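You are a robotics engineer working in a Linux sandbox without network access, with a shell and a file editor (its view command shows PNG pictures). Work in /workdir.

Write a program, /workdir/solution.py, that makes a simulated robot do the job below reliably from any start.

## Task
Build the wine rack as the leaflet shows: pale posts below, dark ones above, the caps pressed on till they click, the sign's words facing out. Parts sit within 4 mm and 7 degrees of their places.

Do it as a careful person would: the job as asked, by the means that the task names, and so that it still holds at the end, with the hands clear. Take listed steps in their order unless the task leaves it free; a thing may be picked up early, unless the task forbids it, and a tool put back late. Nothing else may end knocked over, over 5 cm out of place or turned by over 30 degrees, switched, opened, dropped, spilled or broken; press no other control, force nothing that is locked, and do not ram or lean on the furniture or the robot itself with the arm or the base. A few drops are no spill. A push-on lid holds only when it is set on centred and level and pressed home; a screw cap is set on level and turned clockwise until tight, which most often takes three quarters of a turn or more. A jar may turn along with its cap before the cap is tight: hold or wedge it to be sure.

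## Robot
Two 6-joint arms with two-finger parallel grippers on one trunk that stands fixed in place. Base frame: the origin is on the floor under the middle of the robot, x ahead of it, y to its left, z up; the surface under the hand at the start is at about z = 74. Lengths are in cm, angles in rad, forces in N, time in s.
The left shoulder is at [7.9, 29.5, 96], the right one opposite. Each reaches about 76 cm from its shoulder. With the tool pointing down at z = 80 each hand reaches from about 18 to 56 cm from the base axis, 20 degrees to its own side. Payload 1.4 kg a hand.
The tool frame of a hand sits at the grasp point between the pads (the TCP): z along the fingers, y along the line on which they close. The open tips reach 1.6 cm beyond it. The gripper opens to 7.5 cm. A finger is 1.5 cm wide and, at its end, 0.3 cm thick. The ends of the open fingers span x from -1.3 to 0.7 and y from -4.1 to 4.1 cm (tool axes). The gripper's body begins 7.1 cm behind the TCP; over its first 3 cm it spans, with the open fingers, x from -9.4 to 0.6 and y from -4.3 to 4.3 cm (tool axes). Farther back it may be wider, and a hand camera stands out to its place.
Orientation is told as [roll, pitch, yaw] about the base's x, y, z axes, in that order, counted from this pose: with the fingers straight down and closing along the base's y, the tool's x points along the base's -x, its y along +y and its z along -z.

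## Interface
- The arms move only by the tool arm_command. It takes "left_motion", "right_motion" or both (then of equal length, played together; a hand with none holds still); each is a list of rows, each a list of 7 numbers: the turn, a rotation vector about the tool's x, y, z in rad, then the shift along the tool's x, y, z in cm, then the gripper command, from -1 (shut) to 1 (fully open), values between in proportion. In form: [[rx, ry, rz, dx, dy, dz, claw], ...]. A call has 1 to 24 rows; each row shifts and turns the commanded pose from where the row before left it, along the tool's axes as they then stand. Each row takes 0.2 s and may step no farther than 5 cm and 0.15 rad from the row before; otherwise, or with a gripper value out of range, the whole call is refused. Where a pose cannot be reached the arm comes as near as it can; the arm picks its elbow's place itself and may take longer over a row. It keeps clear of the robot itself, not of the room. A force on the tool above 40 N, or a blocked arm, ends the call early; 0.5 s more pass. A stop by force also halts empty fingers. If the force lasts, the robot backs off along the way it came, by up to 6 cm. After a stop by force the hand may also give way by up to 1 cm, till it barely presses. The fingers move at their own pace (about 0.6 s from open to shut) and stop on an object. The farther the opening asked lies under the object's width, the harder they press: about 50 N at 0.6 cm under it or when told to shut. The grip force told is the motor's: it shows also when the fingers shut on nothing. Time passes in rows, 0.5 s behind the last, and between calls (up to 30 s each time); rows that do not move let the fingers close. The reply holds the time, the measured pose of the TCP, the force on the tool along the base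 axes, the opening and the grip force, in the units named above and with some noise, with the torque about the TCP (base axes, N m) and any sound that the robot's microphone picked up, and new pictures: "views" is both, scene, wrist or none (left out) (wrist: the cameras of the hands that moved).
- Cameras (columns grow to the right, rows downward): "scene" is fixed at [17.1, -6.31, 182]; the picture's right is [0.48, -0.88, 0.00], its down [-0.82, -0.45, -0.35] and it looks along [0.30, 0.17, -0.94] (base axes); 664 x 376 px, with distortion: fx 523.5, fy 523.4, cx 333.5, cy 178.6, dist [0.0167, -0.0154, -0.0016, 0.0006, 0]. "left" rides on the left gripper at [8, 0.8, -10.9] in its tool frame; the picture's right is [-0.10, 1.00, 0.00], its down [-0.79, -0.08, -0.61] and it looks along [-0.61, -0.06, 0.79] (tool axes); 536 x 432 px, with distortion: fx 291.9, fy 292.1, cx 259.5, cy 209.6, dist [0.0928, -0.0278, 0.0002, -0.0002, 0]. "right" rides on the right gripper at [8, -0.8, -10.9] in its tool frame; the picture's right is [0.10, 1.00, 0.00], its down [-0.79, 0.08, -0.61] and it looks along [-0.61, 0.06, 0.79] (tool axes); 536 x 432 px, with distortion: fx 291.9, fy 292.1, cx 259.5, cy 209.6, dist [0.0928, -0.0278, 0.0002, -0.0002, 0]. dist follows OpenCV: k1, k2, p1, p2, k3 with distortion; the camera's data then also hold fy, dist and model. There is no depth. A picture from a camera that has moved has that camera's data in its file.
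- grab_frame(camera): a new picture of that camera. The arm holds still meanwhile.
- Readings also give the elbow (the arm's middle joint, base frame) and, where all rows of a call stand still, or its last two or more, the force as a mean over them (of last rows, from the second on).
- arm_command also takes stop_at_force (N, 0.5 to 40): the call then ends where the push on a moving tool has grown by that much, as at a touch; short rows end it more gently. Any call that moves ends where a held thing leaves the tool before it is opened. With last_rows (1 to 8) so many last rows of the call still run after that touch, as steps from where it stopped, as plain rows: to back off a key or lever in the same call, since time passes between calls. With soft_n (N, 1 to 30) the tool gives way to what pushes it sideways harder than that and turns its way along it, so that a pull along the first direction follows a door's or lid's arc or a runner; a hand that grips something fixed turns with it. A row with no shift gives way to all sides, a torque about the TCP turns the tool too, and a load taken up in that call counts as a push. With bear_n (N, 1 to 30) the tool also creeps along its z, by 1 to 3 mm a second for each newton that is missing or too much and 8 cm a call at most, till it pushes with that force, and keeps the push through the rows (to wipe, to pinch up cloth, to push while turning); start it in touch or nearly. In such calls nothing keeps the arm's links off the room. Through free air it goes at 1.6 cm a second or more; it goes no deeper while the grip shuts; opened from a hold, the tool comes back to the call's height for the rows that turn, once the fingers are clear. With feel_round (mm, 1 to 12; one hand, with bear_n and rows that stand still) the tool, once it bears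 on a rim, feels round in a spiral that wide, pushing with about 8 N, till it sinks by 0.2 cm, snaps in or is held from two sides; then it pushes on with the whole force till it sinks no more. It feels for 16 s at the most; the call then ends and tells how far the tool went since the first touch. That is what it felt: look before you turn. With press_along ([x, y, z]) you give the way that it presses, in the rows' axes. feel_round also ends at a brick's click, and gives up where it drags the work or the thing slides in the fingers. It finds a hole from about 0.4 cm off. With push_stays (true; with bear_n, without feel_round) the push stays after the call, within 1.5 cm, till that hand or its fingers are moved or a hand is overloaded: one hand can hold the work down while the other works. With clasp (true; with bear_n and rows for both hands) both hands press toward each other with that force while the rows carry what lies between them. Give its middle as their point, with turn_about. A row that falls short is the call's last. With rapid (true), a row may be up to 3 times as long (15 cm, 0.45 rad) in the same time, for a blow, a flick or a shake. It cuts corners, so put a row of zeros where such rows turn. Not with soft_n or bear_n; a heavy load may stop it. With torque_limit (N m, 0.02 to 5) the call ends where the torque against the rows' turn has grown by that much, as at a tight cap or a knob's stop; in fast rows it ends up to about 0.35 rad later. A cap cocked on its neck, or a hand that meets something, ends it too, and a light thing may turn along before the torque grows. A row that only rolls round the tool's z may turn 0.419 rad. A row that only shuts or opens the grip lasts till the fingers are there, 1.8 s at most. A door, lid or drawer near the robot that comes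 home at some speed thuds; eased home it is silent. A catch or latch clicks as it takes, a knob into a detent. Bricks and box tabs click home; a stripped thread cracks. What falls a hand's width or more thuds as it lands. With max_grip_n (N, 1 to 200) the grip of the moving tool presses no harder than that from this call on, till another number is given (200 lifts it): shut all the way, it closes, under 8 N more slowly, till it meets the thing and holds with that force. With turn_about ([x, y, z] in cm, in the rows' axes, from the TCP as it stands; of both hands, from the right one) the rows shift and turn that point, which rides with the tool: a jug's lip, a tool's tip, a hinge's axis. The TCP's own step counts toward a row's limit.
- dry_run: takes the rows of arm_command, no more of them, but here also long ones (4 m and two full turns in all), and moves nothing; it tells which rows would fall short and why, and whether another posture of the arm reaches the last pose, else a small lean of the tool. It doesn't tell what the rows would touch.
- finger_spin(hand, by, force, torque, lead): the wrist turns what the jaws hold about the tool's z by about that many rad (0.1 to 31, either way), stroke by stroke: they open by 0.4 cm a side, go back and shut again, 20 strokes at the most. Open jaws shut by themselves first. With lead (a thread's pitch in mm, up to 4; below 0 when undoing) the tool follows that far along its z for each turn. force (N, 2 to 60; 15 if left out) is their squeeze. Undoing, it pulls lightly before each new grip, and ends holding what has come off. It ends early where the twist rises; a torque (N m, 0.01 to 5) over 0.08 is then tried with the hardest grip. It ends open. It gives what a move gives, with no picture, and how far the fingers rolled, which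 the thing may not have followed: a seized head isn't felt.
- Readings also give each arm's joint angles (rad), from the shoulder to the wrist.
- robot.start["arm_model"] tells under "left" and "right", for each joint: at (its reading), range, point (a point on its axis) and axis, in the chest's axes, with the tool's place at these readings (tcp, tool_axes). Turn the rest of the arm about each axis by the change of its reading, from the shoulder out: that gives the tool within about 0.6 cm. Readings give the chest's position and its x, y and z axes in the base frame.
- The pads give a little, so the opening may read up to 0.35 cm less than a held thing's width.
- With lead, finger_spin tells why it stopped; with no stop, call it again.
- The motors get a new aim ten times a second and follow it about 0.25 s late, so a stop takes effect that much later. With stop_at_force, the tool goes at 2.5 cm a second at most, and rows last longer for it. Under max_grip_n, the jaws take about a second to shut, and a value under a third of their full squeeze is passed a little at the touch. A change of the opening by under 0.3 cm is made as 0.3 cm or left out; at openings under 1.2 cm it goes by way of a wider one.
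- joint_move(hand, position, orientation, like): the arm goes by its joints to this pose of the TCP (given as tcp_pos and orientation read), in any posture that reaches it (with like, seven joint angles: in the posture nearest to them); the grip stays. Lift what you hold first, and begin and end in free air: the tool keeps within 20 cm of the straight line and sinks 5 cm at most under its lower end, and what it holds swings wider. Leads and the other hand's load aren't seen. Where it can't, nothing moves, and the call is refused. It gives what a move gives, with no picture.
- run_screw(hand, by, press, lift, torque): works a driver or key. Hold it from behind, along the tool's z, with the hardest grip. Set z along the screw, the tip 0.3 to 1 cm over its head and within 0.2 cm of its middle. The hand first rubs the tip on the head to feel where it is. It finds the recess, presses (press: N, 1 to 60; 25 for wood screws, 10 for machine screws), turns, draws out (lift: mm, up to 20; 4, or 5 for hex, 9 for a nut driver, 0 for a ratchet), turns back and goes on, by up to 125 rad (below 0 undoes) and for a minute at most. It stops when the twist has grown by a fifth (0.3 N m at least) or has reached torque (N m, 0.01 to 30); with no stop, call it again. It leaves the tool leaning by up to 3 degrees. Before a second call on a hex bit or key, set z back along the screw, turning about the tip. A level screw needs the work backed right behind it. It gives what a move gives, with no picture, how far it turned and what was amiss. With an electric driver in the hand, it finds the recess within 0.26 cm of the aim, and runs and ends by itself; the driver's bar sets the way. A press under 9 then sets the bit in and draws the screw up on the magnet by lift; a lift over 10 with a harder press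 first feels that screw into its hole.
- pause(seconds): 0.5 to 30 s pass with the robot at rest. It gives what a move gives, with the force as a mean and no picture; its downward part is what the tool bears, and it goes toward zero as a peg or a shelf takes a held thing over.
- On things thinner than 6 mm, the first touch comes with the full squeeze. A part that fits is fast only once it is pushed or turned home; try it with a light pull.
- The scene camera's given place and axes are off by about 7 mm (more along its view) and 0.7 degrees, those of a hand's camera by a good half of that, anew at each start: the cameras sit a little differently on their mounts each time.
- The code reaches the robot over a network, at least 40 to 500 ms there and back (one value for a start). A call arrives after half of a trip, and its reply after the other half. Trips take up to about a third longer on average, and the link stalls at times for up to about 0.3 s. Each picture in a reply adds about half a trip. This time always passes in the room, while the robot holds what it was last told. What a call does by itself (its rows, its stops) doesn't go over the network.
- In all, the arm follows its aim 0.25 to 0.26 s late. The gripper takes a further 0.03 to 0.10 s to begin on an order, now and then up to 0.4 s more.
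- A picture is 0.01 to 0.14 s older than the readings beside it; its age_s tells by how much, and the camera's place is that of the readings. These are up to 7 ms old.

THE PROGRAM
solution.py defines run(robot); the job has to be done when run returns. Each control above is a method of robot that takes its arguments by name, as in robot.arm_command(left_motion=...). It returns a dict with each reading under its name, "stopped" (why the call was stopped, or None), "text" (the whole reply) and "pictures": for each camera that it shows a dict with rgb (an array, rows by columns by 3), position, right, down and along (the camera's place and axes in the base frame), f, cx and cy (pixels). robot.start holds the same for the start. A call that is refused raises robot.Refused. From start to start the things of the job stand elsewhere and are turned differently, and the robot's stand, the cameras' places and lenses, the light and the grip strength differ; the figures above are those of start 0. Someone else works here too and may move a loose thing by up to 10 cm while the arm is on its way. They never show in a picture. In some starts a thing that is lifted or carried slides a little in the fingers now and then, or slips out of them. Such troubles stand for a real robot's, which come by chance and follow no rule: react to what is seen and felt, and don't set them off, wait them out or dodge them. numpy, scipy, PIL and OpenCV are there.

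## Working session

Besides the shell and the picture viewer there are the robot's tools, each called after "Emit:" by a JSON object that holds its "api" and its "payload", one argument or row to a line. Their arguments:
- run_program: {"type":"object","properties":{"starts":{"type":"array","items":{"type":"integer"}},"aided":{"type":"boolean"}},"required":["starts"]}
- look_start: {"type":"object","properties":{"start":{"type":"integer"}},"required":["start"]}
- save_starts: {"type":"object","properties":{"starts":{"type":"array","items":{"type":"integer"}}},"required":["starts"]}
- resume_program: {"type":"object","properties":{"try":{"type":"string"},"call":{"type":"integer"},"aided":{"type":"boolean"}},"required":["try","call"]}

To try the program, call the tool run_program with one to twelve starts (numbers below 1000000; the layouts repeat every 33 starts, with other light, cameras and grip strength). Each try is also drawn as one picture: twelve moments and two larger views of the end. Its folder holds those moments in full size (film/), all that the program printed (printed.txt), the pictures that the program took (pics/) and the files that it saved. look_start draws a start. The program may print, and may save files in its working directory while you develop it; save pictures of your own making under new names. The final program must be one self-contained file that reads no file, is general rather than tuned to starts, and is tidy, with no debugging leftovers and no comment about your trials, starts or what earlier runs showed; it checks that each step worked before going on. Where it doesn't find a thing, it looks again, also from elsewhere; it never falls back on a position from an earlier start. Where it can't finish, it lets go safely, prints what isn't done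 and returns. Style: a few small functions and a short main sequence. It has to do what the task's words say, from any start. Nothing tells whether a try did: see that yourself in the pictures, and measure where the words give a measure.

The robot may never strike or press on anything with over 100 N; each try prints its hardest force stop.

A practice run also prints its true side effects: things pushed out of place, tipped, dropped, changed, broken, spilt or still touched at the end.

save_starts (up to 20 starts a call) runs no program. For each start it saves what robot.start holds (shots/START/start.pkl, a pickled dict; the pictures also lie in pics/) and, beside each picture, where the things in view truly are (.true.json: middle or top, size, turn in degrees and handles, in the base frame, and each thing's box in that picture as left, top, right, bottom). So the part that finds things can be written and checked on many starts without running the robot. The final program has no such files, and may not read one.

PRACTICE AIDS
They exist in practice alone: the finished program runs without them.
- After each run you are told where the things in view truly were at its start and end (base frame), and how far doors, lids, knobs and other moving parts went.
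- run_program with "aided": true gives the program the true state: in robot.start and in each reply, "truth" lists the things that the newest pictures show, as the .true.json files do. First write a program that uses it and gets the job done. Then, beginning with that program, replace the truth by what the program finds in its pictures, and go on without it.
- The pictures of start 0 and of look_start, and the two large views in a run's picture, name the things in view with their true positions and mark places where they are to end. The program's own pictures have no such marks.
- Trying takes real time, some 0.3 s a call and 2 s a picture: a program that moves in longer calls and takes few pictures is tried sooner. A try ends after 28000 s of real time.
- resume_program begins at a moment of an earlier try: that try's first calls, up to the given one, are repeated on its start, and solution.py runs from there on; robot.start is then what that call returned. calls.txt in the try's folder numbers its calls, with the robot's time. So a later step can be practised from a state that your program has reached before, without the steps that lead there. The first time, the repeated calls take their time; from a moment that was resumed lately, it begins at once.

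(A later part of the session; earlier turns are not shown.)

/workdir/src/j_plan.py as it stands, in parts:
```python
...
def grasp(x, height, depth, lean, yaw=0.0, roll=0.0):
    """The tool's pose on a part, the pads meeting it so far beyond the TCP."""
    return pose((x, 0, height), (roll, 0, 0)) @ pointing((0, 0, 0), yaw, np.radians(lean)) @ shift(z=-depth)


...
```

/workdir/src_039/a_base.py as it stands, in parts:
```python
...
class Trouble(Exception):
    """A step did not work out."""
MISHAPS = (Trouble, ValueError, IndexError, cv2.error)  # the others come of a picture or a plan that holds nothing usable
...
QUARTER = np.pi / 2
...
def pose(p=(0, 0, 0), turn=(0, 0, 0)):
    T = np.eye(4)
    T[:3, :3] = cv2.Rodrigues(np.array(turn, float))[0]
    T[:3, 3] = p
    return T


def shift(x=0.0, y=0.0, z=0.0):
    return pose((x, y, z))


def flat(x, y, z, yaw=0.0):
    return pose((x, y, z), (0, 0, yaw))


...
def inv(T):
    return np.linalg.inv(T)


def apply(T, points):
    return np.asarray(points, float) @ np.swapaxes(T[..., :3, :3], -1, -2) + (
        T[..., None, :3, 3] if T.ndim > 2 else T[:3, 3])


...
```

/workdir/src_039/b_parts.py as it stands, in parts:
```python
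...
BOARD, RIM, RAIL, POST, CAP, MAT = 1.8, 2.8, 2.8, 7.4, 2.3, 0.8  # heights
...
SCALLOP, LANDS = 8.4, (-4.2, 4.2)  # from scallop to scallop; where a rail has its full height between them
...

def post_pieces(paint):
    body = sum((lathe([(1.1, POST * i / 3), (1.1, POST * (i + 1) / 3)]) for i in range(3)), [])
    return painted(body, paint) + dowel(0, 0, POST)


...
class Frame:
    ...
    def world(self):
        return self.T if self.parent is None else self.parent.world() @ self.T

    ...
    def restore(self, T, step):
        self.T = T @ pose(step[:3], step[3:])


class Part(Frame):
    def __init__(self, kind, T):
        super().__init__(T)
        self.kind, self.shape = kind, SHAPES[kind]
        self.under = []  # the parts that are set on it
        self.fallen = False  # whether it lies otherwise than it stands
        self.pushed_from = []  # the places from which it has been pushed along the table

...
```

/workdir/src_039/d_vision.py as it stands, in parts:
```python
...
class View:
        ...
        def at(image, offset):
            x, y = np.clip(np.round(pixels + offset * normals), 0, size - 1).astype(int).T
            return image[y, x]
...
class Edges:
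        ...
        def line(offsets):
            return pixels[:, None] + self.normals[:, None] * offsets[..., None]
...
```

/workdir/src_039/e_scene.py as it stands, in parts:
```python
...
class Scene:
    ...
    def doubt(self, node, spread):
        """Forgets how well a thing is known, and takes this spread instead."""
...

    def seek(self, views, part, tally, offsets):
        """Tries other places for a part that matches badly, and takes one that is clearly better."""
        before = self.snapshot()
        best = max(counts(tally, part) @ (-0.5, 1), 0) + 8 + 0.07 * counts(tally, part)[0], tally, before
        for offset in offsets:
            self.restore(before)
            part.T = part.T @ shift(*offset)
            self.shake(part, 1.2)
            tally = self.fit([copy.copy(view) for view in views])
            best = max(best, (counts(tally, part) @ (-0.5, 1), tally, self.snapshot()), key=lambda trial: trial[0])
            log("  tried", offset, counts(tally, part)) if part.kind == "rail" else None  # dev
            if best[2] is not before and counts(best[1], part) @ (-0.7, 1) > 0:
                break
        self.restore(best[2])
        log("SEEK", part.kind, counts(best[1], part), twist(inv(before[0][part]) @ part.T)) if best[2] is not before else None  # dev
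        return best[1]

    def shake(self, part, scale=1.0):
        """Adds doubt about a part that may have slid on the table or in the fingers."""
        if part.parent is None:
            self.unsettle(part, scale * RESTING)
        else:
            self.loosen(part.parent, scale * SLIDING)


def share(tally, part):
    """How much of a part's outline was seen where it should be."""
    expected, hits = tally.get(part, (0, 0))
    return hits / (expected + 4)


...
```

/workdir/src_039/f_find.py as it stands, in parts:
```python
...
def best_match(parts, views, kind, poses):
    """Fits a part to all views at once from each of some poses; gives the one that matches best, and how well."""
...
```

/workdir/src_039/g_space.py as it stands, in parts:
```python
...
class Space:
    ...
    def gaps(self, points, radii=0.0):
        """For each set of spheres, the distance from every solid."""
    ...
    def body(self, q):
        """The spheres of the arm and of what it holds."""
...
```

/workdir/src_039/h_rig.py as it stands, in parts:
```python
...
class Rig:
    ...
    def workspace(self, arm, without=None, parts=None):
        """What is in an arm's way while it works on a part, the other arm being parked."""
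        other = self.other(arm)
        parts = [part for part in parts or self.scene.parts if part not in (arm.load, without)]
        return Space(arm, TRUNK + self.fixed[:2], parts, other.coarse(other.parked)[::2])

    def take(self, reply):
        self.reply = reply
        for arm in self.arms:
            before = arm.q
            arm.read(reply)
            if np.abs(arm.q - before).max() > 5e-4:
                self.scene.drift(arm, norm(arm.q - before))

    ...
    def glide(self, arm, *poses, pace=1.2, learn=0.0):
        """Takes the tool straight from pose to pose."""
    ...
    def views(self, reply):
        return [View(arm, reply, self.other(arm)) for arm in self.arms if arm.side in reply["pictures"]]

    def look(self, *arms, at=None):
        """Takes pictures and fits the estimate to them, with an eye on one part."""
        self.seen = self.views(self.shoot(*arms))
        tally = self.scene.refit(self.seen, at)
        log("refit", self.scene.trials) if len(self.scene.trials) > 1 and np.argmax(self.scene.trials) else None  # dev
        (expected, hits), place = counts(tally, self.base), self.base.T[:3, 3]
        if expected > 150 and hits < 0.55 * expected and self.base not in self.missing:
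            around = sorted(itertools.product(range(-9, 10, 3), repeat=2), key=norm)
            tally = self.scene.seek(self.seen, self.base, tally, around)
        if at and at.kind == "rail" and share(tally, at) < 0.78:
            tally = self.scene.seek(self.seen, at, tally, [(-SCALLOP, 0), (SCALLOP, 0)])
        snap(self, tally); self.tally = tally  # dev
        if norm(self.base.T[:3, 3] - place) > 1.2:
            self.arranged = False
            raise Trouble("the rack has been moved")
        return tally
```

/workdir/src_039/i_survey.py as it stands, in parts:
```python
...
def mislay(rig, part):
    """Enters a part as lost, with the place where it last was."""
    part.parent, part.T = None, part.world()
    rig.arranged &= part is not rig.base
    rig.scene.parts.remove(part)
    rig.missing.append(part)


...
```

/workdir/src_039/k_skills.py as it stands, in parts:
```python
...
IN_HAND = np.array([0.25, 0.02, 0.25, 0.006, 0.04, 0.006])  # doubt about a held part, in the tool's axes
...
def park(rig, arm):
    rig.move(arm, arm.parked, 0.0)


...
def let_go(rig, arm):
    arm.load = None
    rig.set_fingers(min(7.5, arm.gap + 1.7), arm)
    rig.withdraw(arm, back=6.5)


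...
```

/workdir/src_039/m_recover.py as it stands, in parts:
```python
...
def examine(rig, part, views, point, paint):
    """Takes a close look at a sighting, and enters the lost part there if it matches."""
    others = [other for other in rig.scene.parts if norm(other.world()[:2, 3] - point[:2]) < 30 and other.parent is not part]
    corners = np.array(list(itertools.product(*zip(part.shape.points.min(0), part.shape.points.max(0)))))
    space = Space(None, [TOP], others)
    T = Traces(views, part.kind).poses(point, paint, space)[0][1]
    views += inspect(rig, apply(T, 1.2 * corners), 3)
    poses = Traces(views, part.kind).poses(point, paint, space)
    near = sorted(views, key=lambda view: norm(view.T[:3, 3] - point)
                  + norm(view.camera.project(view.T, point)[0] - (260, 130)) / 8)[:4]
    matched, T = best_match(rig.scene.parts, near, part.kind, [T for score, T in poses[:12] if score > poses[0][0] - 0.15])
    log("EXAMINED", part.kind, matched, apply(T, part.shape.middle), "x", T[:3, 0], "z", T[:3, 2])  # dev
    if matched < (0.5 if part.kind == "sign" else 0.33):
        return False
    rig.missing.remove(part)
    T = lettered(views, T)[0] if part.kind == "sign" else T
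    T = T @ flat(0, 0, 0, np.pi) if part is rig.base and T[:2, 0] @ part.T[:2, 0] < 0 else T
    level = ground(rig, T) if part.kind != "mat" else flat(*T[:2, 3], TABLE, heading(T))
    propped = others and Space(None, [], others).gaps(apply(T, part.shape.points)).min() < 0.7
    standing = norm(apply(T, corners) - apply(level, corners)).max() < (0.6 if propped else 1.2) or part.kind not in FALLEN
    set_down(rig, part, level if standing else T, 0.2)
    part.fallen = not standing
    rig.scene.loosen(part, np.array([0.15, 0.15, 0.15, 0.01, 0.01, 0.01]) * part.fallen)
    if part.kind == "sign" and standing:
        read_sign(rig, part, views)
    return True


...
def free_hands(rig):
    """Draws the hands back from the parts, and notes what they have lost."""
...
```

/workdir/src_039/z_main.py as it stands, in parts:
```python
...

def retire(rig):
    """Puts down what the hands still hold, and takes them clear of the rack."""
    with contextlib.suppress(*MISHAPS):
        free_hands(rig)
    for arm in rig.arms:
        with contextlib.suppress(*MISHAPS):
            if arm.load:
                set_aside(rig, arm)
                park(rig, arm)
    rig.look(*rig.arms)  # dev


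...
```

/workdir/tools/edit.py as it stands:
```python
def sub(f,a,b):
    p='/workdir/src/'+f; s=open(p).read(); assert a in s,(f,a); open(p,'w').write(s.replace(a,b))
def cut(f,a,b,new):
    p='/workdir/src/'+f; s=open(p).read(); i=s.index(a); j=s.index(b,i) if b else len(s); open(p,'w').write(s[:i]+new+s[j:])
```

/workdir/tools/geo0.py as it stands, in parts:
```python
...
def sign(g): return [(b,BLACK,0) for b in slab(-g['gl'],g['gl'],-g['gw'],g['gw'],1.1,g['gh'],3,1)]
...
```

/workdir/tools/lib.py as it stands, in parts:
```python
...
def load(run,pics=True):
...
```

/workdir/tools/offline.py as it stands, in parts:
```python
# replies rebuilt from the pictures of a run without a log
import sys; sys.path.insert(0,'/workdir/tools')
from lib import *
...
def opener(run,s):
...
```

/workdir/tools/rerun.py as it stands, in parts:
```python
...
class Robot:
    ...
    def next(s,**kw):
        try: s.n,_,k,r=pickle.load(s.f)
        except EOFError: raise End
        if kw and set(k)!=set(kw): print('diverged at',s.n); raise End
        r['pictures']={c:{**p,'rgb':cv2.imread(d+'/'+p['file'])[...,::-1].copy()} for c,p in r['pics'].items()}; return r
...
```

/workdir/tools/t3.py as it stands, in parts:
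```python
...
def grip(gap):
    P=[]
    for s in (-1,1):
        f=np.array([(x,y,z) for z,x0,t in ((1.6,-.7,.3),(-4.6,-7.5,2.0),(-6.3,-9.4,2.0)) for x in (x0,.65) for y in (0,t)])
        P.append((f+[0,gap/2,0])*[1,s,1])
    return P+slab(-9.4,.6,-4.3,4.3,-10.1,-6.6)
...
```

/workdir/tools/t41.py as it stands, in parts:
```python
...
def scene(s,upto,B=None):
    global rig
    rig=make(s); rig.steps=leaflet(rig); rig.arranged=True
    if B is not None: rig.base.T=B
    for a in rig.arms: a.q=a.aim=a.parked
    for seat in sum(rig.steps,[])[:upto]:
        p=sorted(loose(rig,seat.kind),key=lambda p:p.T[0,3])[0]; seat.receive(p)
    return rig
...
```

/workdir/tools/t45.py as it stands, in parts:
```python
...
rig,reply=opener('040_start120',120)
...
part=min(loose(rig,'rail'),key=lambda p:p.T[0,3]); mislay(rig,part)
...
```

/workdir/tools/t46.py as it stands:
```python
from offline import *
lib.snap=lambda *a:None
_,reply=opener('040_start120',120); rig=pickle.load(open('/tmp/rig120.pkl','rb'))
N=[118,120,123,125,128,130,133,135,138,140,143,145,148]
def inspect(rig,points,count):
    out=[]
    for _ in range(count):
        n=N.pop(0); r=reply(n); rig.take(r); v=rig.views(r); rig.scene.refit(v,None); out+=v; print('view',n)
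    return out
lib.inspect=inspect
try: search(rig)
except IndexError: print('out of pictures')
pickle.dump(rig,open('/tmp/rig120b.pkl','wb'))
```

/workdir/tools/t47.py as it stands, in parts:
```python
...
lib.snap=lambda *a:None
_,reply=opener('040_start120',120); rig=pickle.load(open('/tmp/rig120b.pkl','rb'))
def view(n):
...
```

```bash
cd /workdir/tools; cat > /tmp/e2.py <<'EOF'
import sys; sys.path.insert(0,'/workdir/tools')
from edit import *
sub('b_parts.py','''def post_pieces(paint):''','''def rolled(quarters):
    """A rail's frame after it has rolled about its middle line."""
    return pose((0, 0, RAIL / 2), (quarters * QUARTER, 0, 0)) @ shift(z=-RAIL / 2)


def post_pieces(paint):''')
sub('b_parts.py','''        self.pushed_from = []''','''        self.was_lost = False
        self.pushed_from = []''')
sub('i_survey.py','''    part.parent, part.T = None, part.world()
''','''    part.parent, part.T, part.was_lost = None, part.world(), True
''')
sub('e_scene.py','''    def seek(self, views, part, tally, offsets):
        """Tries other places''','''    def seek(self, views, part, tally, steps):
        """Tries other poses''')
sub('e_scene.py','''        for offset in offsets:
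            self.restore(before)
            part.T = part.T @ shift(*offset)
''','''        for step in steps:
            self.restore(before)
            part.T = part.T @ step
''')
sub('e_scene.py','log("  tried", offset,','log("  tried", step[:3, 3],')
sub('h_rig.py','''            tally = self.scene.seek(self.seen, self.base, tally, around)
''','''            tally = self.scene.seek(self.seen, self.base, tally, [shift(*offset) for offset in around])
''')
sub('h_rig.py','''            tally = self.scene.seek(self.seen, at, tally, [(-SCALLOP, 0), (SCALLOP, 0)])
''','''            up = at.T[:3, 2]
            tally = self.scene.seek(self.seen, at, tally, [rolled(2)] * at.was_lost + [shift(-SCALLOP), shift(SCALLOP)])
            if at.T[:3, 2] @ up < 0:
                at.fallen = True
                raise Trouble("the rail is the other way up")
''')
sub('m_recover.py','''    log("EXAMINED"''','''    if part.kind == "rail":
        mistakes = [T @ shift(x) @ rolled(quarters) for x in (0, *LANDS, -SCALLOP, SCALLOP) for quarters in range(4)]
        matched, T = best_match(rig.scene.parts, dict.fromkeys(near + views[-3:]), "rail", mistakes)
    log("EXAMINED"''')
cut('z_main.py','def retire(rig):','    rig.look(*rig.arms)  # dev','''def give_up(rig, arm):
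    """Lowers a load that cannot be carried off onto what is under it, and lets go."""
    space = rig.workspace(arm)
    for _ in range(40):
        if space.gaps(*space.body(arm.q)).min() > 0.6:
            rig.glide(arm, shift(z=-1) @ arm.world())
    let_go(rig, arm)


def retire(rig):
    """Puts down what the hands still hold, and takes them clear of the rack."""
    with contextlib.suppress(*MISHAPS):
        free_hands(rig)
    for arm, step in itertools.product(rig.arms, (set_aside, give_up)):
        with contextlib.suppress(*MISHAPS):
            if arm.load:
                step(rig, arm)
                park(rig, arm)
''')
EOF
python3 /tmp/e2.py; grep -n "QUARTER *=\|QUARTER,.*=" ../src/*.py; grep -n "class Frame" -A22 ../src/b_parts.py; export OMP_NUM_THREADS=2; python3 t45.py >/dev/null; time python3 t46.py 2>&1 | sed 's/np.int64//g' | cut -c1-220
```

```text
../src/a_base.py:28:QUARTER = np.pi / 2
../src/b_parts.py:55:    return pose((0, 0, RAIL / 2), (quarters * QUARTER, 0, 0)) @ shift(z=-RAIL / 2)
87:class Frame:
88-    """A pose that is being estimated, given in the frame of its parent (none: the robot's base)."""
89-
90-    def __init__(self, T, parent=None):
91-        self.T, self.parent = T, parent
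92-
93-    def world(self):
94-        return self.T if self.parent is None else self.parent.world() @ self.T
95-
96-    def slopes(self):
97-        return adjoint(self.world())
98-
99-    def state(self):
100-        return self.T
101-
102-    def restore(self, T, step):
103-        self.T = T @ pose(step[:3], step[3:])
104-
105-
106-class Part(Frame):
107-    def __init__(self, kind, T):
108-        super().__init__(T)
109-        self.kind, self.shape = kind, SHAPES[kind]
view 118
view 120
sighting rail [21.6 41.6 74.6] 0.47674850034713745
view 123
view 125
view 128
   match 19 260 [37.03 45.29 78.58] [0.89 0.45 0.02] [ 0.45 -0.89 -0.06]
   match 17 306 [35.48 45.59 77.54] [0.95 0.32 0.07] [ 0.02  0.15 -0.99]
   match 20 336 [34.86 45.51 78.47] [0.96 0.28 0.07] [-0.03 -0.12  0.99]
   match 25 269 [36.81 45.21 78.68] [0.89 0.45 0.02] [ 0.45 -0.89 -0.07]
   match 25 237 [37.59 45.55 78.56] [0.89 0.45 0.01] [ 0.01  0.01 -1.  ]
   match 26 236 [37.35 45.37 78.64] [0.89 0.45 0.02] [-0.45  0.88  0.12]
   match 27 257 [37.54 45.55 78.41] [0.89 0.46 0.02] [ 0.02 -0.07  1.  ]
   match 19 333 [33.45 43.46 78.52] [0.89 0.45 0.01] [ 0.45 -0.89 -0.11]
   match 23 320 [32.81 43.13 78.5 ] [0.89 0.45 0.01] [-0.01  0.04 -1.  ]
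   match 30 311 [33.98 43.85 78.68] [0.89 0.45 0.01] [-0.45  0.89  0.1 ]
   match 27 336 [32.77 43.23 78.43] [0.89 0.45 0.01] [ 0.05 -0.11  0.99]
   match 22 225 [40.69 47.21 78.75] [0.89 0.45 0.02] [ 0.45 -0.89 -0.1 ]
   match 26 187 [41.25 47.45 78.52] [0.89 0.45 0.02] [-0.02  0.08 -1.  ]
   match 23 184 [41.17 47.27 78.81] [0.89 0.45 0.01] [-0.45  0.89  0.09]
   match 28 207 [41.06 47.28 78.36] [0.89 0.45 0.02] [ 0.03 -0.09  1.  ]
   match 39 428 [29.3  41.24 78.61] [0.89 0.45 0.03] [ 0.45 -0.89  0.05]
   match 37 398 [29.14 41.11 78.28] [0.89 0.45 0.03] [ 0.03 -0.   -1.  ]
   match 39 375 [29.85 41.64 78.53] [0.89 0.45 0.02] [-0.45  0.89 -0.02]
   match 43 419 [29.03 41.29 78.29] [0.89 0.45 0.03] [-0.05  0.04  1.  ]
   match 25 177 [44.4  49.07 78.76] [0.89 0.45 0.01] [ 0.45 -0.89 -0.07]
   match 24 155 [44.24 49.06 78.58] [0.89 0.45 0.02] [-0.04  0.13 -0.99]
   match 32 161 [44.75 49.16 78.8 ] [0.89 0.45 0.02] [-0.45  0.88  0.15]
   match 32 173 [45.06 49.33 78.58] [0.89 0.45 0.02] [ 0.03 -0.09  1.  ]
EXAMINED rail 0.19393939393939394 [44.75 49.16 78.8 ] x [0.89 0.45 0.02] z [-0.45  0.88  0.15]
sighting rail [39.2 41.6 78.2] 0.47259849166870116
view 130
view 133
view 135
   match 57 265 [39.93 41.07 77.9 ] [ 0.42  0.91 -0.06] [ 0.9  -0.42 -0.11]
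   match 66 238 [39.02 40.88 77.94] [ 0.38  0.92 -0.06] [-0.91  0.36 -0.2 ]
   match 75 309 [39.83 41.62 78.44] [0.4  0.91 0.03] [-0.01 -0.03  1.  ]
   match 49 301 [41.92 47.53 77.82] [-0.39 -0.92  0.01] [-0.92  0.39 -0.02]
   match 93 273 [39.55 41.08 78.23] [-0.39 -0.92  0.01] [ 0.02 -0.    1.  ]
   match 77 238 [37.11 35.13 77.79] [0.38 0.93 0.03] [ 0.12 -0.02 -0.99]
   match 89 299 [39.72 41.33 78.25] [ 0.39  0.92 -0.01] [ 0.06 -0.02  1.  ]
   match 54 266 [39.89 41.29 78.16] [-0.38 -0.92 -0.06] [-0.    0.07 -1.  ]
   match 44 268 [39.98 41.86 78.13] [-0.38 -0.92  0.07] [ 0.9  -0.38 -0.2 ]
   match 38 257 [40.12 39.47 78.79] [ 0.32  0.95 -0.03] [ 0.95 -0.32  0.05]
   match 38 276 [41.72 47.29 78.2 ] [-0.33 -0.94  0.03] [0.08 0.01 1.  ]
   match 86 248 [36.99 34.72 77.8 ] [0.38 0.93 0.03] [ 0.1  -0.01 -1.  ]
   match 126 241 [37.29 35.76 78.15] [0.37 0.93 0.03] [-0.89  0.37 -0.25]
   match 183 296 [37.28 35.8  78.2 ] [0.39 0.92 0.01] [-0.03  0.    1.  ]
   match 111 259 [37.21 35.22 78.12] [0.37 0.93 0.04] [ 0.92 -0.37  0.12]
   match 65 214 [35.57 30.86 77.59] [0.38 0.93 0.02] [ 0.02  0.01 -1.  ]
   match 70 239 [35.52 31.52 78.05] [0.38 0.93 0.01] [-0.9   0.37 -0.22]
   match 59 248 [35.26 30.77 77.99] [0.38 0.93 0.03] [-0.07 -0.01  1.  ]
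   match 75 232 [35.65 31.05 77.8 ] [0.38 0.92 0.02] [ 0.92 -0.38  0.09]
   match 71 232 [38.33 37.75 77.83] [0.38 0.93 0.03] [ 0.04  0.02 -1.  ]
   match 90 263 [38.08 37.68 78.12] [0.37 0.93 0.03] [-0.89  0.37 -0.26]
   match 103 276 [37.93 37.31 77.84] [0.38 0.93 0.03] [-0.2   0.05  0.98]
   match 90 280 [38.2  37.73 78.1 ] [0.38 0.93 0.03] [ 0.89 -0.37  0.25]
   match 64 196 [33.85 26.81 77.56] [0.37 0.93 0.03] [ 0.05  0.01 -1.  ]
   match 83 190 [33.6  26.7  77.88] [0.38 0.92 0.02] [-0.89  0.37 -0.28]
   match 82 222 [33.82 27.21 77.89] [0.38 0.93 0.03] [-0.05 -0.01  1.  ]
   match 92 220 [33.85 26.96 77.76] [0.38 0.92 0.02] [ 0.91 -0.38  0.19]
   match 51 260 [40.2  42.78 77.99] [0.38 0.93 0.02] [ 0.1  -0.03 -0.99]
   match 61 269 [40.29 43.31 78.27] [0.38 0.93 0.02] [-0.91  0.38 -0.18]
   match 107 295 [40.6  43.57 78.22] [0.39 0.92 0.01] [-0.03  0.    1.  ]
   match 55 268 [40.33 42.47 78.03] [0.38 0.92 0.02] [ 0.91 -0.38  0.18]
EXAMINED rail 0.61 [37.28 35.8  78.2 ] x [0.39 0.92 0.01] z [-0.03  0.    1.  ]
real	0m26.424s
user	0m46.812s
sys	0m0.163s
```

```bash
cd /workdir/tools; python3 - <<'EOF'
from edit import *
sub('m_recover.py','''if matched < (0.5 if part.kind == "sign" else 0.33):''','''if matched < {"sign": 0.5, "rail": 0.4}.get(part.kind, 0.33):''')
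EOF
cat > t48.py <<'EOF'
from offline import *
lib.snap=lambda *a:None
_,reply=opener('040_start120',120)
def fresh():
    rig=pickle.load(open('/tmp/rig120b.pkl','rb')); return rig,next(p for p in rig.scene.parts if p.kind=='rail' and p.was_lost)
def look(rig,n,gaps,part):
    r=reply(n,gaps); rig.take(r); rig.shoot=lambda *a:r
    try: t=rig.look(at=part); print(n,'share',share(t,part),'z',part.world()[:3,2])
    except Trouble as e: print(n,'TROUBLE',e,part.world()[:3,2])
for flip in (0,2):
    print('== lying, believed',flip); rig,part=fresh(); part.T=part.T@rolled(flip); rig.scene.shake(part,.3); look(rig,153,(3.8,0),part)
for flip in (0,2):
  for n,up in((178,6.0),(181,5.0)):
    print('== held, believed',flip); rig,part=fresh(); arm=rig.arms[1]; rig.take(reply(n,(0,2.16))); seat=rig.steps[1][1]
    W=shift(z=up)@seat.pose(); p=apply(inv(W),arm.world()[:3,3]); print(p)
    G=inv(W)@arm.world(); lean=np.arcsin(G[0,2]*np.sign(-G[0,0])); yaw=0 if G[0,0]<0 else np.pi
    G=flat(0,0,0,yaw)@grasp(np.cos(yaw)*min((-12.4,-4.2,0,4.2,12.4),key=lambda x:abs(x-p[0])),2.0,.3,np.degrees(lean))
    arm.load,arm.grip.T,part.parent,part.T=part,np.eye(4),arm.grip,inv(G)@rolled(flip); rig.scene.doubt(arm.grip,IN_HAND); rig.scene.doubt(part,np.zeros(6))
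    look(rig,n,(0,2.16),part)
EOF
OMP_NUM_THREADS=2 python3 t48.py 2>&1 | sed 's/np.int64//g' | cut -c1-220
```

```text
== lying, believed 0
153 share 0.9342105263157895 z [-0.02  0.    1.  ]
== lying, believed 2
  tried [0.  0.  2.8] [70. 68.]
SEEK rail [70. 68.] [ 0.01  0.03  2.77 -3.14  0.   -0.  ]
153 TROUBLE the rail is the other way up [-0.02  0.01  1.  ]
== held, believed 0
[0.03 0.09 0.97]
  tried [0.  0.  2.8] [204. 176.]
SEEK rail [204. 176.] [-0.   0.   2.8  0.  -0.  -0. ]
178 TROUBLE the rail is the other way up [-0.02 -0.   -1.  ]
== held, believed 0
[-0.26  0.03  2.  ]
  tried [0.  0.  2.8] [201. 175.]
SEEK rail [201. 175.] [ 0.   0.   2.8  0.  -0.  -0. ]
181 TROUBLE the rail is the other way up [-0.02 -0.   -1.  ]
== held, believed 2
[0.03 0.09 0.97]
178 share 0.855072463768116 z [-0.01 -0.   -1.  ]
== held, believed 2
[-0.26  0.03  2.  ]
181 share 0.8814432989690721 z [-0. -0. -1.]
```

```bash
cd /workdir; ls; ls src tools; diff -r src src_039 | head -300
```

```text
dev
final_034.py
final_039.py
pics
runs
shots
solution.py
src
src_020
src_026b
src_031
src_034
src_039
start0
tools
view
src:
a_base.py
b_parts.py
c_arm.py
d_vision.py
e_scene.py
f_find.py
g_space.py
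h_rig.py
i_survey.py
j_plan.py
k_skills.py
l_arrange.py
m_recover.py
z_main.py

tools:
brief.sh
build.py
calls.py
cmds.py
crops.py
ctx.sh
dbg.py
edit.py
ends.py
explib.py
fake.py
feas.py
fr.py
fr2.py
geo0.py
kin.py
lag.py
lag2.py
last.py
lib.py
looks.py
m1.py
m2.py
m3.py
m4.py
meas.py
mklayout.py
mont.py
near.py
offline.py
plan.py
plot.py
reach.py
replay.py
rerun.py
rescue.py
seq.py
sid.py
sid2.py
sid3.py
signs.py
slides.py
state.py
stiff.py
sum.sh
t1.py
t10.py
t11.py
t12.py
t13.py
t14.py
t15.py
t16.py
t17.py
t18.py
t19.py
t2.py
t20.py
t21.py
t22.py
t23.py
t24.py
t25.py
t26.py
t27.py
t28.py
t29.py
t3.py
t30.py
t31.py
t32.py
t33.py
t34.py
t35.py
t36.py
t37.py
t38.py
t39.py
t4.py
t40.py
t41.py
t42.py
t43.py
t44.py
t45.py
t46.py
t47.py
t48.py
t5.py
t6.py
t7.py
t8.py
t9.py
truth.py
viz.py
zoom.py
diff -r src/b_parts.py src_039/b_parts.py
53,57d52
< def rolled(quarters):
<     """A rail's frame after it has rolled about its middle line."""
<     return pose((0, 0, RAIL / 2), (quarters * QUARTER, 0, 0)) @ shift(z=-RAIL / 2)
< 
< 
112d106
<         self.was_lost = False
diff -r src/e_scene.py src_039/e_scene.py
148,149c148,149
<     def seek(self, views, part, tally, steps):
<         """Tries other poses for a part that matches badly, and takes one that is clearly better."""
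---
>     def seek(self, views, part, tally, offsets):
>         """Tries other places for a part that matches badly, and takes one that is clearly better."""
152c152
<         for step in steps:
---
>         for offset in offsets:
154c154
<             part.T = part.T @ step
---
>             part.T = part.T @ shift(*offset)
158c158
<             log("  tried", step[:3, 3], counts(tally, part)) if part.kind == "rail" else None  # dev
---
>             log("  tried", offset, counts(tally, part)) if part.kind == "rail" else None  # dev
diff -r src/h_rig.py src_039/h_rig.py
179c179
<             tally = self.scene.seek(self.seen, self.base, tally, [shift(*offset) for offset in around])
---
>             tally = self.scene.seek(self.seen, self.base, tally, around)
181,185c181
<             up = at.T[:3, 2]
<             tally = self.scene.seek(self.seen, at, tally, [rolled(2)] * at.was_lost + [shift(-SCALLOP), shift(SCALLOP)])
<             if at.T[:3, 2] @ up < 0:
<                 at.fallen = True
<                 raise Trouble("the rail is the other way up")
---
>             tally = self.scene.seek(self.seen, at, tally, [(-SCALLOP, 0), (SCALLOP, 0)])
diff -r src/i_survey.py src_039/i_survey.py
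41c41
<     part.parent, part.T, part.was_lost = None, part.world(), True
---
>     part.parent, part.T = None, part.world()
diff -r src/m_recover.py src_039/m_recover.py
44,46d43
<     if part.kind == "rail":
<         mistakes = [T @ shift(x) @ rolled(quarters) for x in (0, *LANDS, -SCALLOP, SCALLOP) for quarters in range(4)]
<         matched, T = best_match(rig.scene.parts, dict.fromkeys(near + views[-3:]), "rail", mistakes)
48c45
<     if matched < {"sign": 0.5, "rail": 0.4}.get(part.kind, 0.33):
---
>     if matched < (0.5 if part.kind == "sign" else 0.33):
diff -r src/z_main.py src_039/z_main.py
40,48d39
< def give_up(rig, arm):
<     """Lowers a load that cannot be carried off onto what is under it, and lets go."""
<     space = rig.workspace(arm)
<     for _ in range(40):
<         if space.gaps(*space.body(arm.q)).min() > 0.6:
<             rig.glide(arm, shift(z=-1) @ arm.world())
<     let_go(rig, arm)
< 
< 
53c44
<     for arm, step in itertools.product(rig.arms, (set_aside, give_up)):
---
>     for arm in rig.arms:
56c47
<                 step(rig, arm)
---
>                 set_aside(rig, arm)
```

```bash
cd /workdir; cat src/z_main.py; cat src/m_recover.py; cat tools/fake.py | head -120
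```

```text
# ---------------------------------------------------------------- the job


def leaflet(rig):
    """The seats in the leaflet's order, step by step."""
    steps = [[Seat(rig, "sign")]]
    for level, kind in enumerate(("pale post", "dark post", "cap")):
        steps.append([Seat(rig, "rail", ((-SPAN, y), (SPAN, y)), level) for y in ROWS])
        steps.append([Seat(rig, kind, (corner,), level) for corner in CORNERS])
    return steps


def prepare(rig):
    """Finds the parts, and lays them out so that the hands reach them all."""
    if RESUME: return  # dev
    for step in (survey, right_caps, arrange):
        persist(rig, step)


def build(rig):
    """Fills the seats, in each step the far ones first."""
    for step in rig.steps:
        if step[0].kind == "rail":
            persist(rig, right_caps)
            persist(rig, deal_caps)
        for seat in sorted(step, key=lambda seat: -norm(seat.pose()[:2, 3] - (6, -20))):
            checkpoint(rig)  # dev
            persist(rig, bring, seat)


def look_over(rig):
    """Looks from two sides at the parts that nothing holds down; a seat whose part does not show counts as empty."""
    seats = rig.steps[0] + rig.steps[-2] + rig.steps[-1]
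    tally = fit_each(rig, inspect(rig, np.array([seat.pose()[:3, 3] for seat in seats]), 2))
    log("LOOKED", [(seat.kind[0], *tally.get(seat.part, (0, 0))) for seat in seats if share(tally, seat.part) < 0.5])  # dev
    for seat in seats:
        seat.part = None if is_gone(tally, seat.part) else seat.part


def give_up(rig, arm):
    """Lowers a load that cannot be carried off onto what is under it, and lets go."""
    space = rig.workspace(arm)
    for _ in range(40):
        if space.gaps(*space.body(arm.q)).min() > 0.6:
            rig.glide(arm, shift(z=-1) @ arm.world())
    let_go(rig, arm)


def retire(rig):
    """Puts down what the hands still hold, and takes them clear of the rack."""
    with contextlib.suppress(*MISHAPS):
        free_hands(rig)
    for arm, step in itertools.product(rig.arms, (set_aside, give_up)):
        with contextlib.suppress(*MISHAPS):
            if arm.load:
                step(rig, arm)
                park(rig, arm)
    rig.look(*rig.arms)  # dev


def run(robot):
    robot = Recorder(robot)  # dev
    rig = Rig(robot)
    rig.steps = leaflet(rig)
    rig = resumed(RESUME) if RESUME else rig  # dev
    try:
        prepare(rig)
        build(rig)
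        look_over(rig)
    except MISHAPS as trouble:
        print("Stopped:", trouble)
    retire(rig)
    empty = [str(seat) for seat in sum(rig.steps, []) if not seat.part]
    print("Not done: " + ", ".join(empty) if empty else "The rack is built.")
# ---------------------------------------------------------------- getting over trouble

PATIENCE = 8  # so many troubles are borne in one step


def views_around(rig, points, square_to=None):
    """Views of some points, each from another side."""
    eyes = []
    while True:
        options = [(*viewpoint(rig, arm, points, square_to, eyes), arm) for arm in rig.arms]
        _, q, arm = min(options, key=lambda option: option[0])
        make_room(rig, arm, q)
        rig.move(arm, q, 0.0)
        rig.look(arm)
        eyes.append(rig.seen[0].T)
        yield rig.seen[0]


def inspect(rig, points, count):
    return list(itertools.islice(views_around(rig, points), count))


def read_sign(rig, sign, views):
    """Makes out which way the sign's words face, if need be by looks at its sides."""
    sides = views_around(rig, apply(sign.T, sign.shape.middles), heading(sign.T))
    for needed in (1.0, 0.8, 0.6, 0.4):
        if lettered(views, sign.T)[1] < needed:
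            views = views + [next(sides)]
    sign.T = lettered(views, sign.T)[0]
    rig.scene.doubt(sign, 0.2 * RESTING)


def examine(rig, part, views, point, paint):
    """Takes a close look at a sighting, and enters the lost part there if it matches."""
    others = [other for other in rig.scene.parts if norm(other.world()[:2, 3] - point[:2]) < 30 and other.parent is not part]
    corners = np.array(list(itertools.product(*zip(part.shape.points.min(0), part.shape.points.max(0)))))
    space = Space(None, [TOP], others)
    T = Traces(views, part.kind).poses(point, paint, space)[0][1]
    views += inspect(rig, apply(T, 1.2 * corners), 3)
    poses = Traces(views, part.kind).poses(point, paint, space)
    near = sorted(views, key=lambda view: norm(view.T[:3, 3] - point)
                  + norm(view.camera.project(view.T, point)[0] - (260, 130)) / 8)[:4]
    matched, T = best_match(rig.scene.parts, near, part.kind, [T for score, T in poses[:12] if score > poses[0][0] - 0.15])
    if part.kind == "rail":
        mistakes = [T @ shift(x) @ rolled(quarters) for x in (0, *LANDS, -SCALLOP, SCALLOP) for quarters in range(4)]
        matched, T = best_match(rig.scene.parts, dict.fromkeys(near + views[-3:]), "rail", mistakes)
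    log("EXAMINED", part.kind, matched, apply(T, part.shape.middle), "x", T[:3, 0], "z", T[:3, 2])  # dev
    if matched < {"sign": 0.5, "rail": 0.4}.get(part.kind, 0.33):
        return False
    rig.missing.remove(part)
    T = lettered(views, T)[0] if part.kind == "sign" else T
    T = T @ flat(0, 0, 0, np.pi) if part is rig.base and T[:2, 0] @ part.T[:2, 0] < 0 else T
    level = ground(rig, T) if part.kind != "mat" else flat(*T[:2, 3], TABLE, heading(T))
    propped = others and Space(None, [], others).gaps(apply(T, part.shape.points)).min() < 0.7
    standing = norm(apply(T, corners) - apply(level, corners)).max() < (0.6 if propped else 1.2) or part.kind not in FALLEN
    set_down(rig, part, level if standing else T, 0.2)
    part.fallen = not standing
    rig.scene.loosen(part, np.array([0.15, 0.15, 0.15, 0.01, 0.01, 0.01]) * part.fallen)
    if part.kind == "sign" and standing:
        read_sign(rig, part, views)
    return True


def survey(rig):
    """Finds all parts, and takes a closer look at the sign and at caps that may lie on their sides."""
    rig.forget()
    views = take_stock(rig, tour(rig))
    tally = fit_each(rig, views)
    for sign in loose(rig, "sign"):
        read_sign(rig, sign, views)
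    for cap in loose(rig, "cap"):
        if share(tally, cap) < 0.77:
            mislay(rig, cap)
            fit_each(rig, views)
            examine(rig, cap, list(views), cap.T[:3, 3] + cap.shape.middle, BRASS)
    search(rig)
    return True


def search(rig):
    """Looks for the lost parts, first around where they last were and then all over the table."""
    front, right, _ = rig.edges
    around, views, tried = [part.T[:2, 3] for part in rig.missing if part.T[0, 3]], [], []
    for part in rig.scene.parts:
        if part.parent is None and any(norm(part.T[:2, 3] - place) < 25 for place in around):
            rig.scene.shake(part, 0.4)
    for x, y in around + [(front + dx, right + dy) for dy in (16, 44, 72, 100) for dx in (14, 40)]:
        if rig.missing:
            points = np.array([(x + dx, y + dy, TABLE + 2) for dx in (-13, 0, 13) for dy in (-16, 0, 16)])
            views = views[-6:] + inspect(rig, points, 2)
            tally = fit_each(rig, views)
            for part in [part for part in rig.scene.parts if part.kind in FALLEN and part.parent is None]:
                if is_gone(tally, part):
                    log("GONE", part.kind, part.T[:3, 3], tally[part])  # dev
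                    mislay(rig, part)
        for part in list(rig.missing):
            fit_each(rig, views)
            for point, paint in itertools.islice(Traces(views, part.kind).sightings(rig.edges, rig.base), 2):
                if not any(kind == part.kind and norm(point - place) < 4 for kind, place in tried):
                    if examine(rig, part, views, point, paint):
                        break
                    tried.append((part.kind, point))


def free_hands(rig):
    """Draws the hands back from the parts, and notes what they have lost."""
    rig.relax(*rig.arms)
    for arm in sorted(rig.arms, key=lambda arm: arm.load is not None):
        part = arm.load
        for below in rig.scene.parts:
            below.under = [other for other in below.under if other is not part]
        if part and arm.gap < 0.3:
            arm.load = None
            mislay(rig, part)
        elif part:
            rig.lift_clear(arm)
        elif arm.gap > arm.opening + 0.3 or rig.workspace(arm).gaps(*arm.spheres(arm.q)).min() < 1:
            rig.set_fingers(min(7.5, max(arm.opening, arm.gap + 1.6)), arm)
            with contextlib.suppress(Trouble):
                rig.withdraw(arm, back=6.5)
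    for arm in sorted(rig.arms, key=lambda arm: -arm.world()[2, 3] + 20 * rig.whim(None)):
        with contextlib.suppress(Trouble):
            if not arm.load:
                park(rig, arm)


def persist(rig, step, *things):
    """Repeats a step till it tells that it is done; after trouble it frees the hands and finds what got lost."""
    rig.troubles, trouble, searched = 0, None, list(rig.missing)
    for _ in range(24):
        try:
            if trouble:
                free_hands(rig)
            lost = rig.missing != searched or trouble and rig.missing
            for arm in rig.arms:
                if arm.load and (lost or step is not bring or trouble and rig.troubles % 2 == 0 and arm.load.kind != "sign"):
                    set_aside(rig, arm)
            if lost:
                search(rig)
            trouble, searched = None, list(rig.missing)
            if step(rig, *things):
                return
        except MISHAPS as error:
            log("TROUBLE", error, "" if isinstance(error, Trouble) else "CRASH " + __import__("traceback").format_exc())  # dev
            trouble, rig.troubles = error, rig.troubles + 1
            if rig.troubles == PATIENCE:
                break
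    raise trouble or Trouble("a step makes no headway")
# planning test with a perfect robot and perfect perception
import sys; sys.path.insert(0,'/workdir/tools')
from lib import *
import lib,types
class Fake(Rig):
    def play(self,paths,rest=1,**o):
        for arm,path in paths.items():
            self.rows=getattr(self,'rows',0)+len(arm.rows(path)[0])+rest+3
            arm.aim=arm.q=path[-1]
            arm.gap=arm.opening if arm.opening>0 else arm.gap if arm.load else self.width or .8
        self.sounds='click' if any(a.load and a.load.kind=='cap' for a in self.arms) else ''
    def align(self,arm): arm.astray=False
    tally={}
    def look(self,*a,**k): return {p:np.array([100,90]) for p in self.scene.parts}
ERRS=np.array([.01,.02,.025,.03,.03,.03])
def _search(rig):
    for p in list(rig.missing): rig.missing.remove(p); set_down(rig,p,ground(rig,p.T),.1)
lib.search=_search
def make(s):
    D=pickle.load(open(f'/workdir/view/layout{s}.pkl','rb')); rig=Fake(types.SimpleNamespace(start=start(s))); rig.width=0
    for k,T in D['parts']: set_down(rig,rig.base if k=='base' else Part(k,T),flat(*T[:2,3],74 if k=='base' else T[2,3],heading(T)),.1)
    if os.environ.get('ERR'):
        rng=np.random.default_rng(s+100*int(os.environ['ERR']))
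        E=np.load('/workdir/view/errors.npy')
        for i,a in enumerate(rig.arms): a.errors=E[2*rng.integers(len(E)//2)+i].copy()
    rig.edges=D['edges']; rig.fixed=room(rig.edges)
    for arm,(x,y,z,yaw,lean) in zip(rig.arms,TOUR[-1]): arm.aim=arm.q=arm.solve(pointing((x,y,z),*np.radians([yaw,lean])))[0]; arm.opening=arm.gap=0
    return rig
if __name__=='__main__':
    verbose='-v' in sys.argv
    def lg(*a):
        if verbose and a[0] in('CARRY','viewpoint','move','BASE','vp') or a[0]=='TROUBLE' and str(a[1]) not in seen and not seen.add(str(a[1])): print(*[f'{x:.1f}' if isinstance(x,float) else x for x in a])
        if a[0] in('SALVAGE','DELIVER','meeting','ASIDE'): print(' ',*a)
        if a[0]=='SALVAGE': rig.width=a[3]
        if a[0]=='DELIVER': rig.width=HANDLING[a[1]].width
        if a[0]=='CARRY': rig.width=HANDLING[a[1]].width; carries.append(a[1][0]+a[5][0].upper()+'%.0f'%(a[-1]+a[-2]))
    lib.log=lg; lib.FRICTION*=0; lib.STIFFNESS*=1e6; lib.checkpoint=lambda r:None; lib.survey=lambda *a:True
    for s in [int(a) for a in sys.argv[1:] if a[0]!='-']:
        rig=make(s); t=time.time(); carries=[]; seen=set()
        try: rig.steps=leaflet(rig); lib.RESUME=None; prepare(rig); build(rig); r="ok"
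        except Trouble as e:
            r=str(e); pickle.dump([(p.kind,p.world(),p.parent is None) for p in rig.scene.parts],open(f'/workdir/view/fail{s}.pkl','wb'))
            seat=next((x for st in rig.steps for x in st if x.part is None),None)
            for seat in [x for st in rig.steps for x in st if x.part is None and x.kind==seat.kind and x.level==seat.level] if loose(rig,seat.kind) else []:
                print('  seat',seat.pose()[:3,3],Grips(rig,loose(rig,seat.kind)[0],seat.pose(),False).cost.min(1))
            for p in loose(rig,seat.kind): print('  part',p.T[:3,3],'%.0f'%np.degrees(heading(p.T)),Grips(rig,p,p.T,True).cost.min(1),len(free_spots(rig,p)),rig.edges[0].round())
        print(s,r,len(carries),' '.join(carries),'%.0fs'%(time.time()-t),'sim %.0fs'%(rig.rows*.2 if hasattr(rig,'rows') else 0),flush=True)
```

```bash
cd /workdir/tools; time OMP_NUM_THREADS=1 python3 fake.py 3 2>&1 | tail -20
```

```text
3 ok 19 sR4 rL6 rL2 pR2 pR1 pR1 pR1 rL2 rL1 dR2 dR1 dR1 dR0 rL3 rL3 cL4 cR4 cR3 cR4 78s sim 642s
real	1m18.759s
user	1m18.273s
sys	0m0.438s
```

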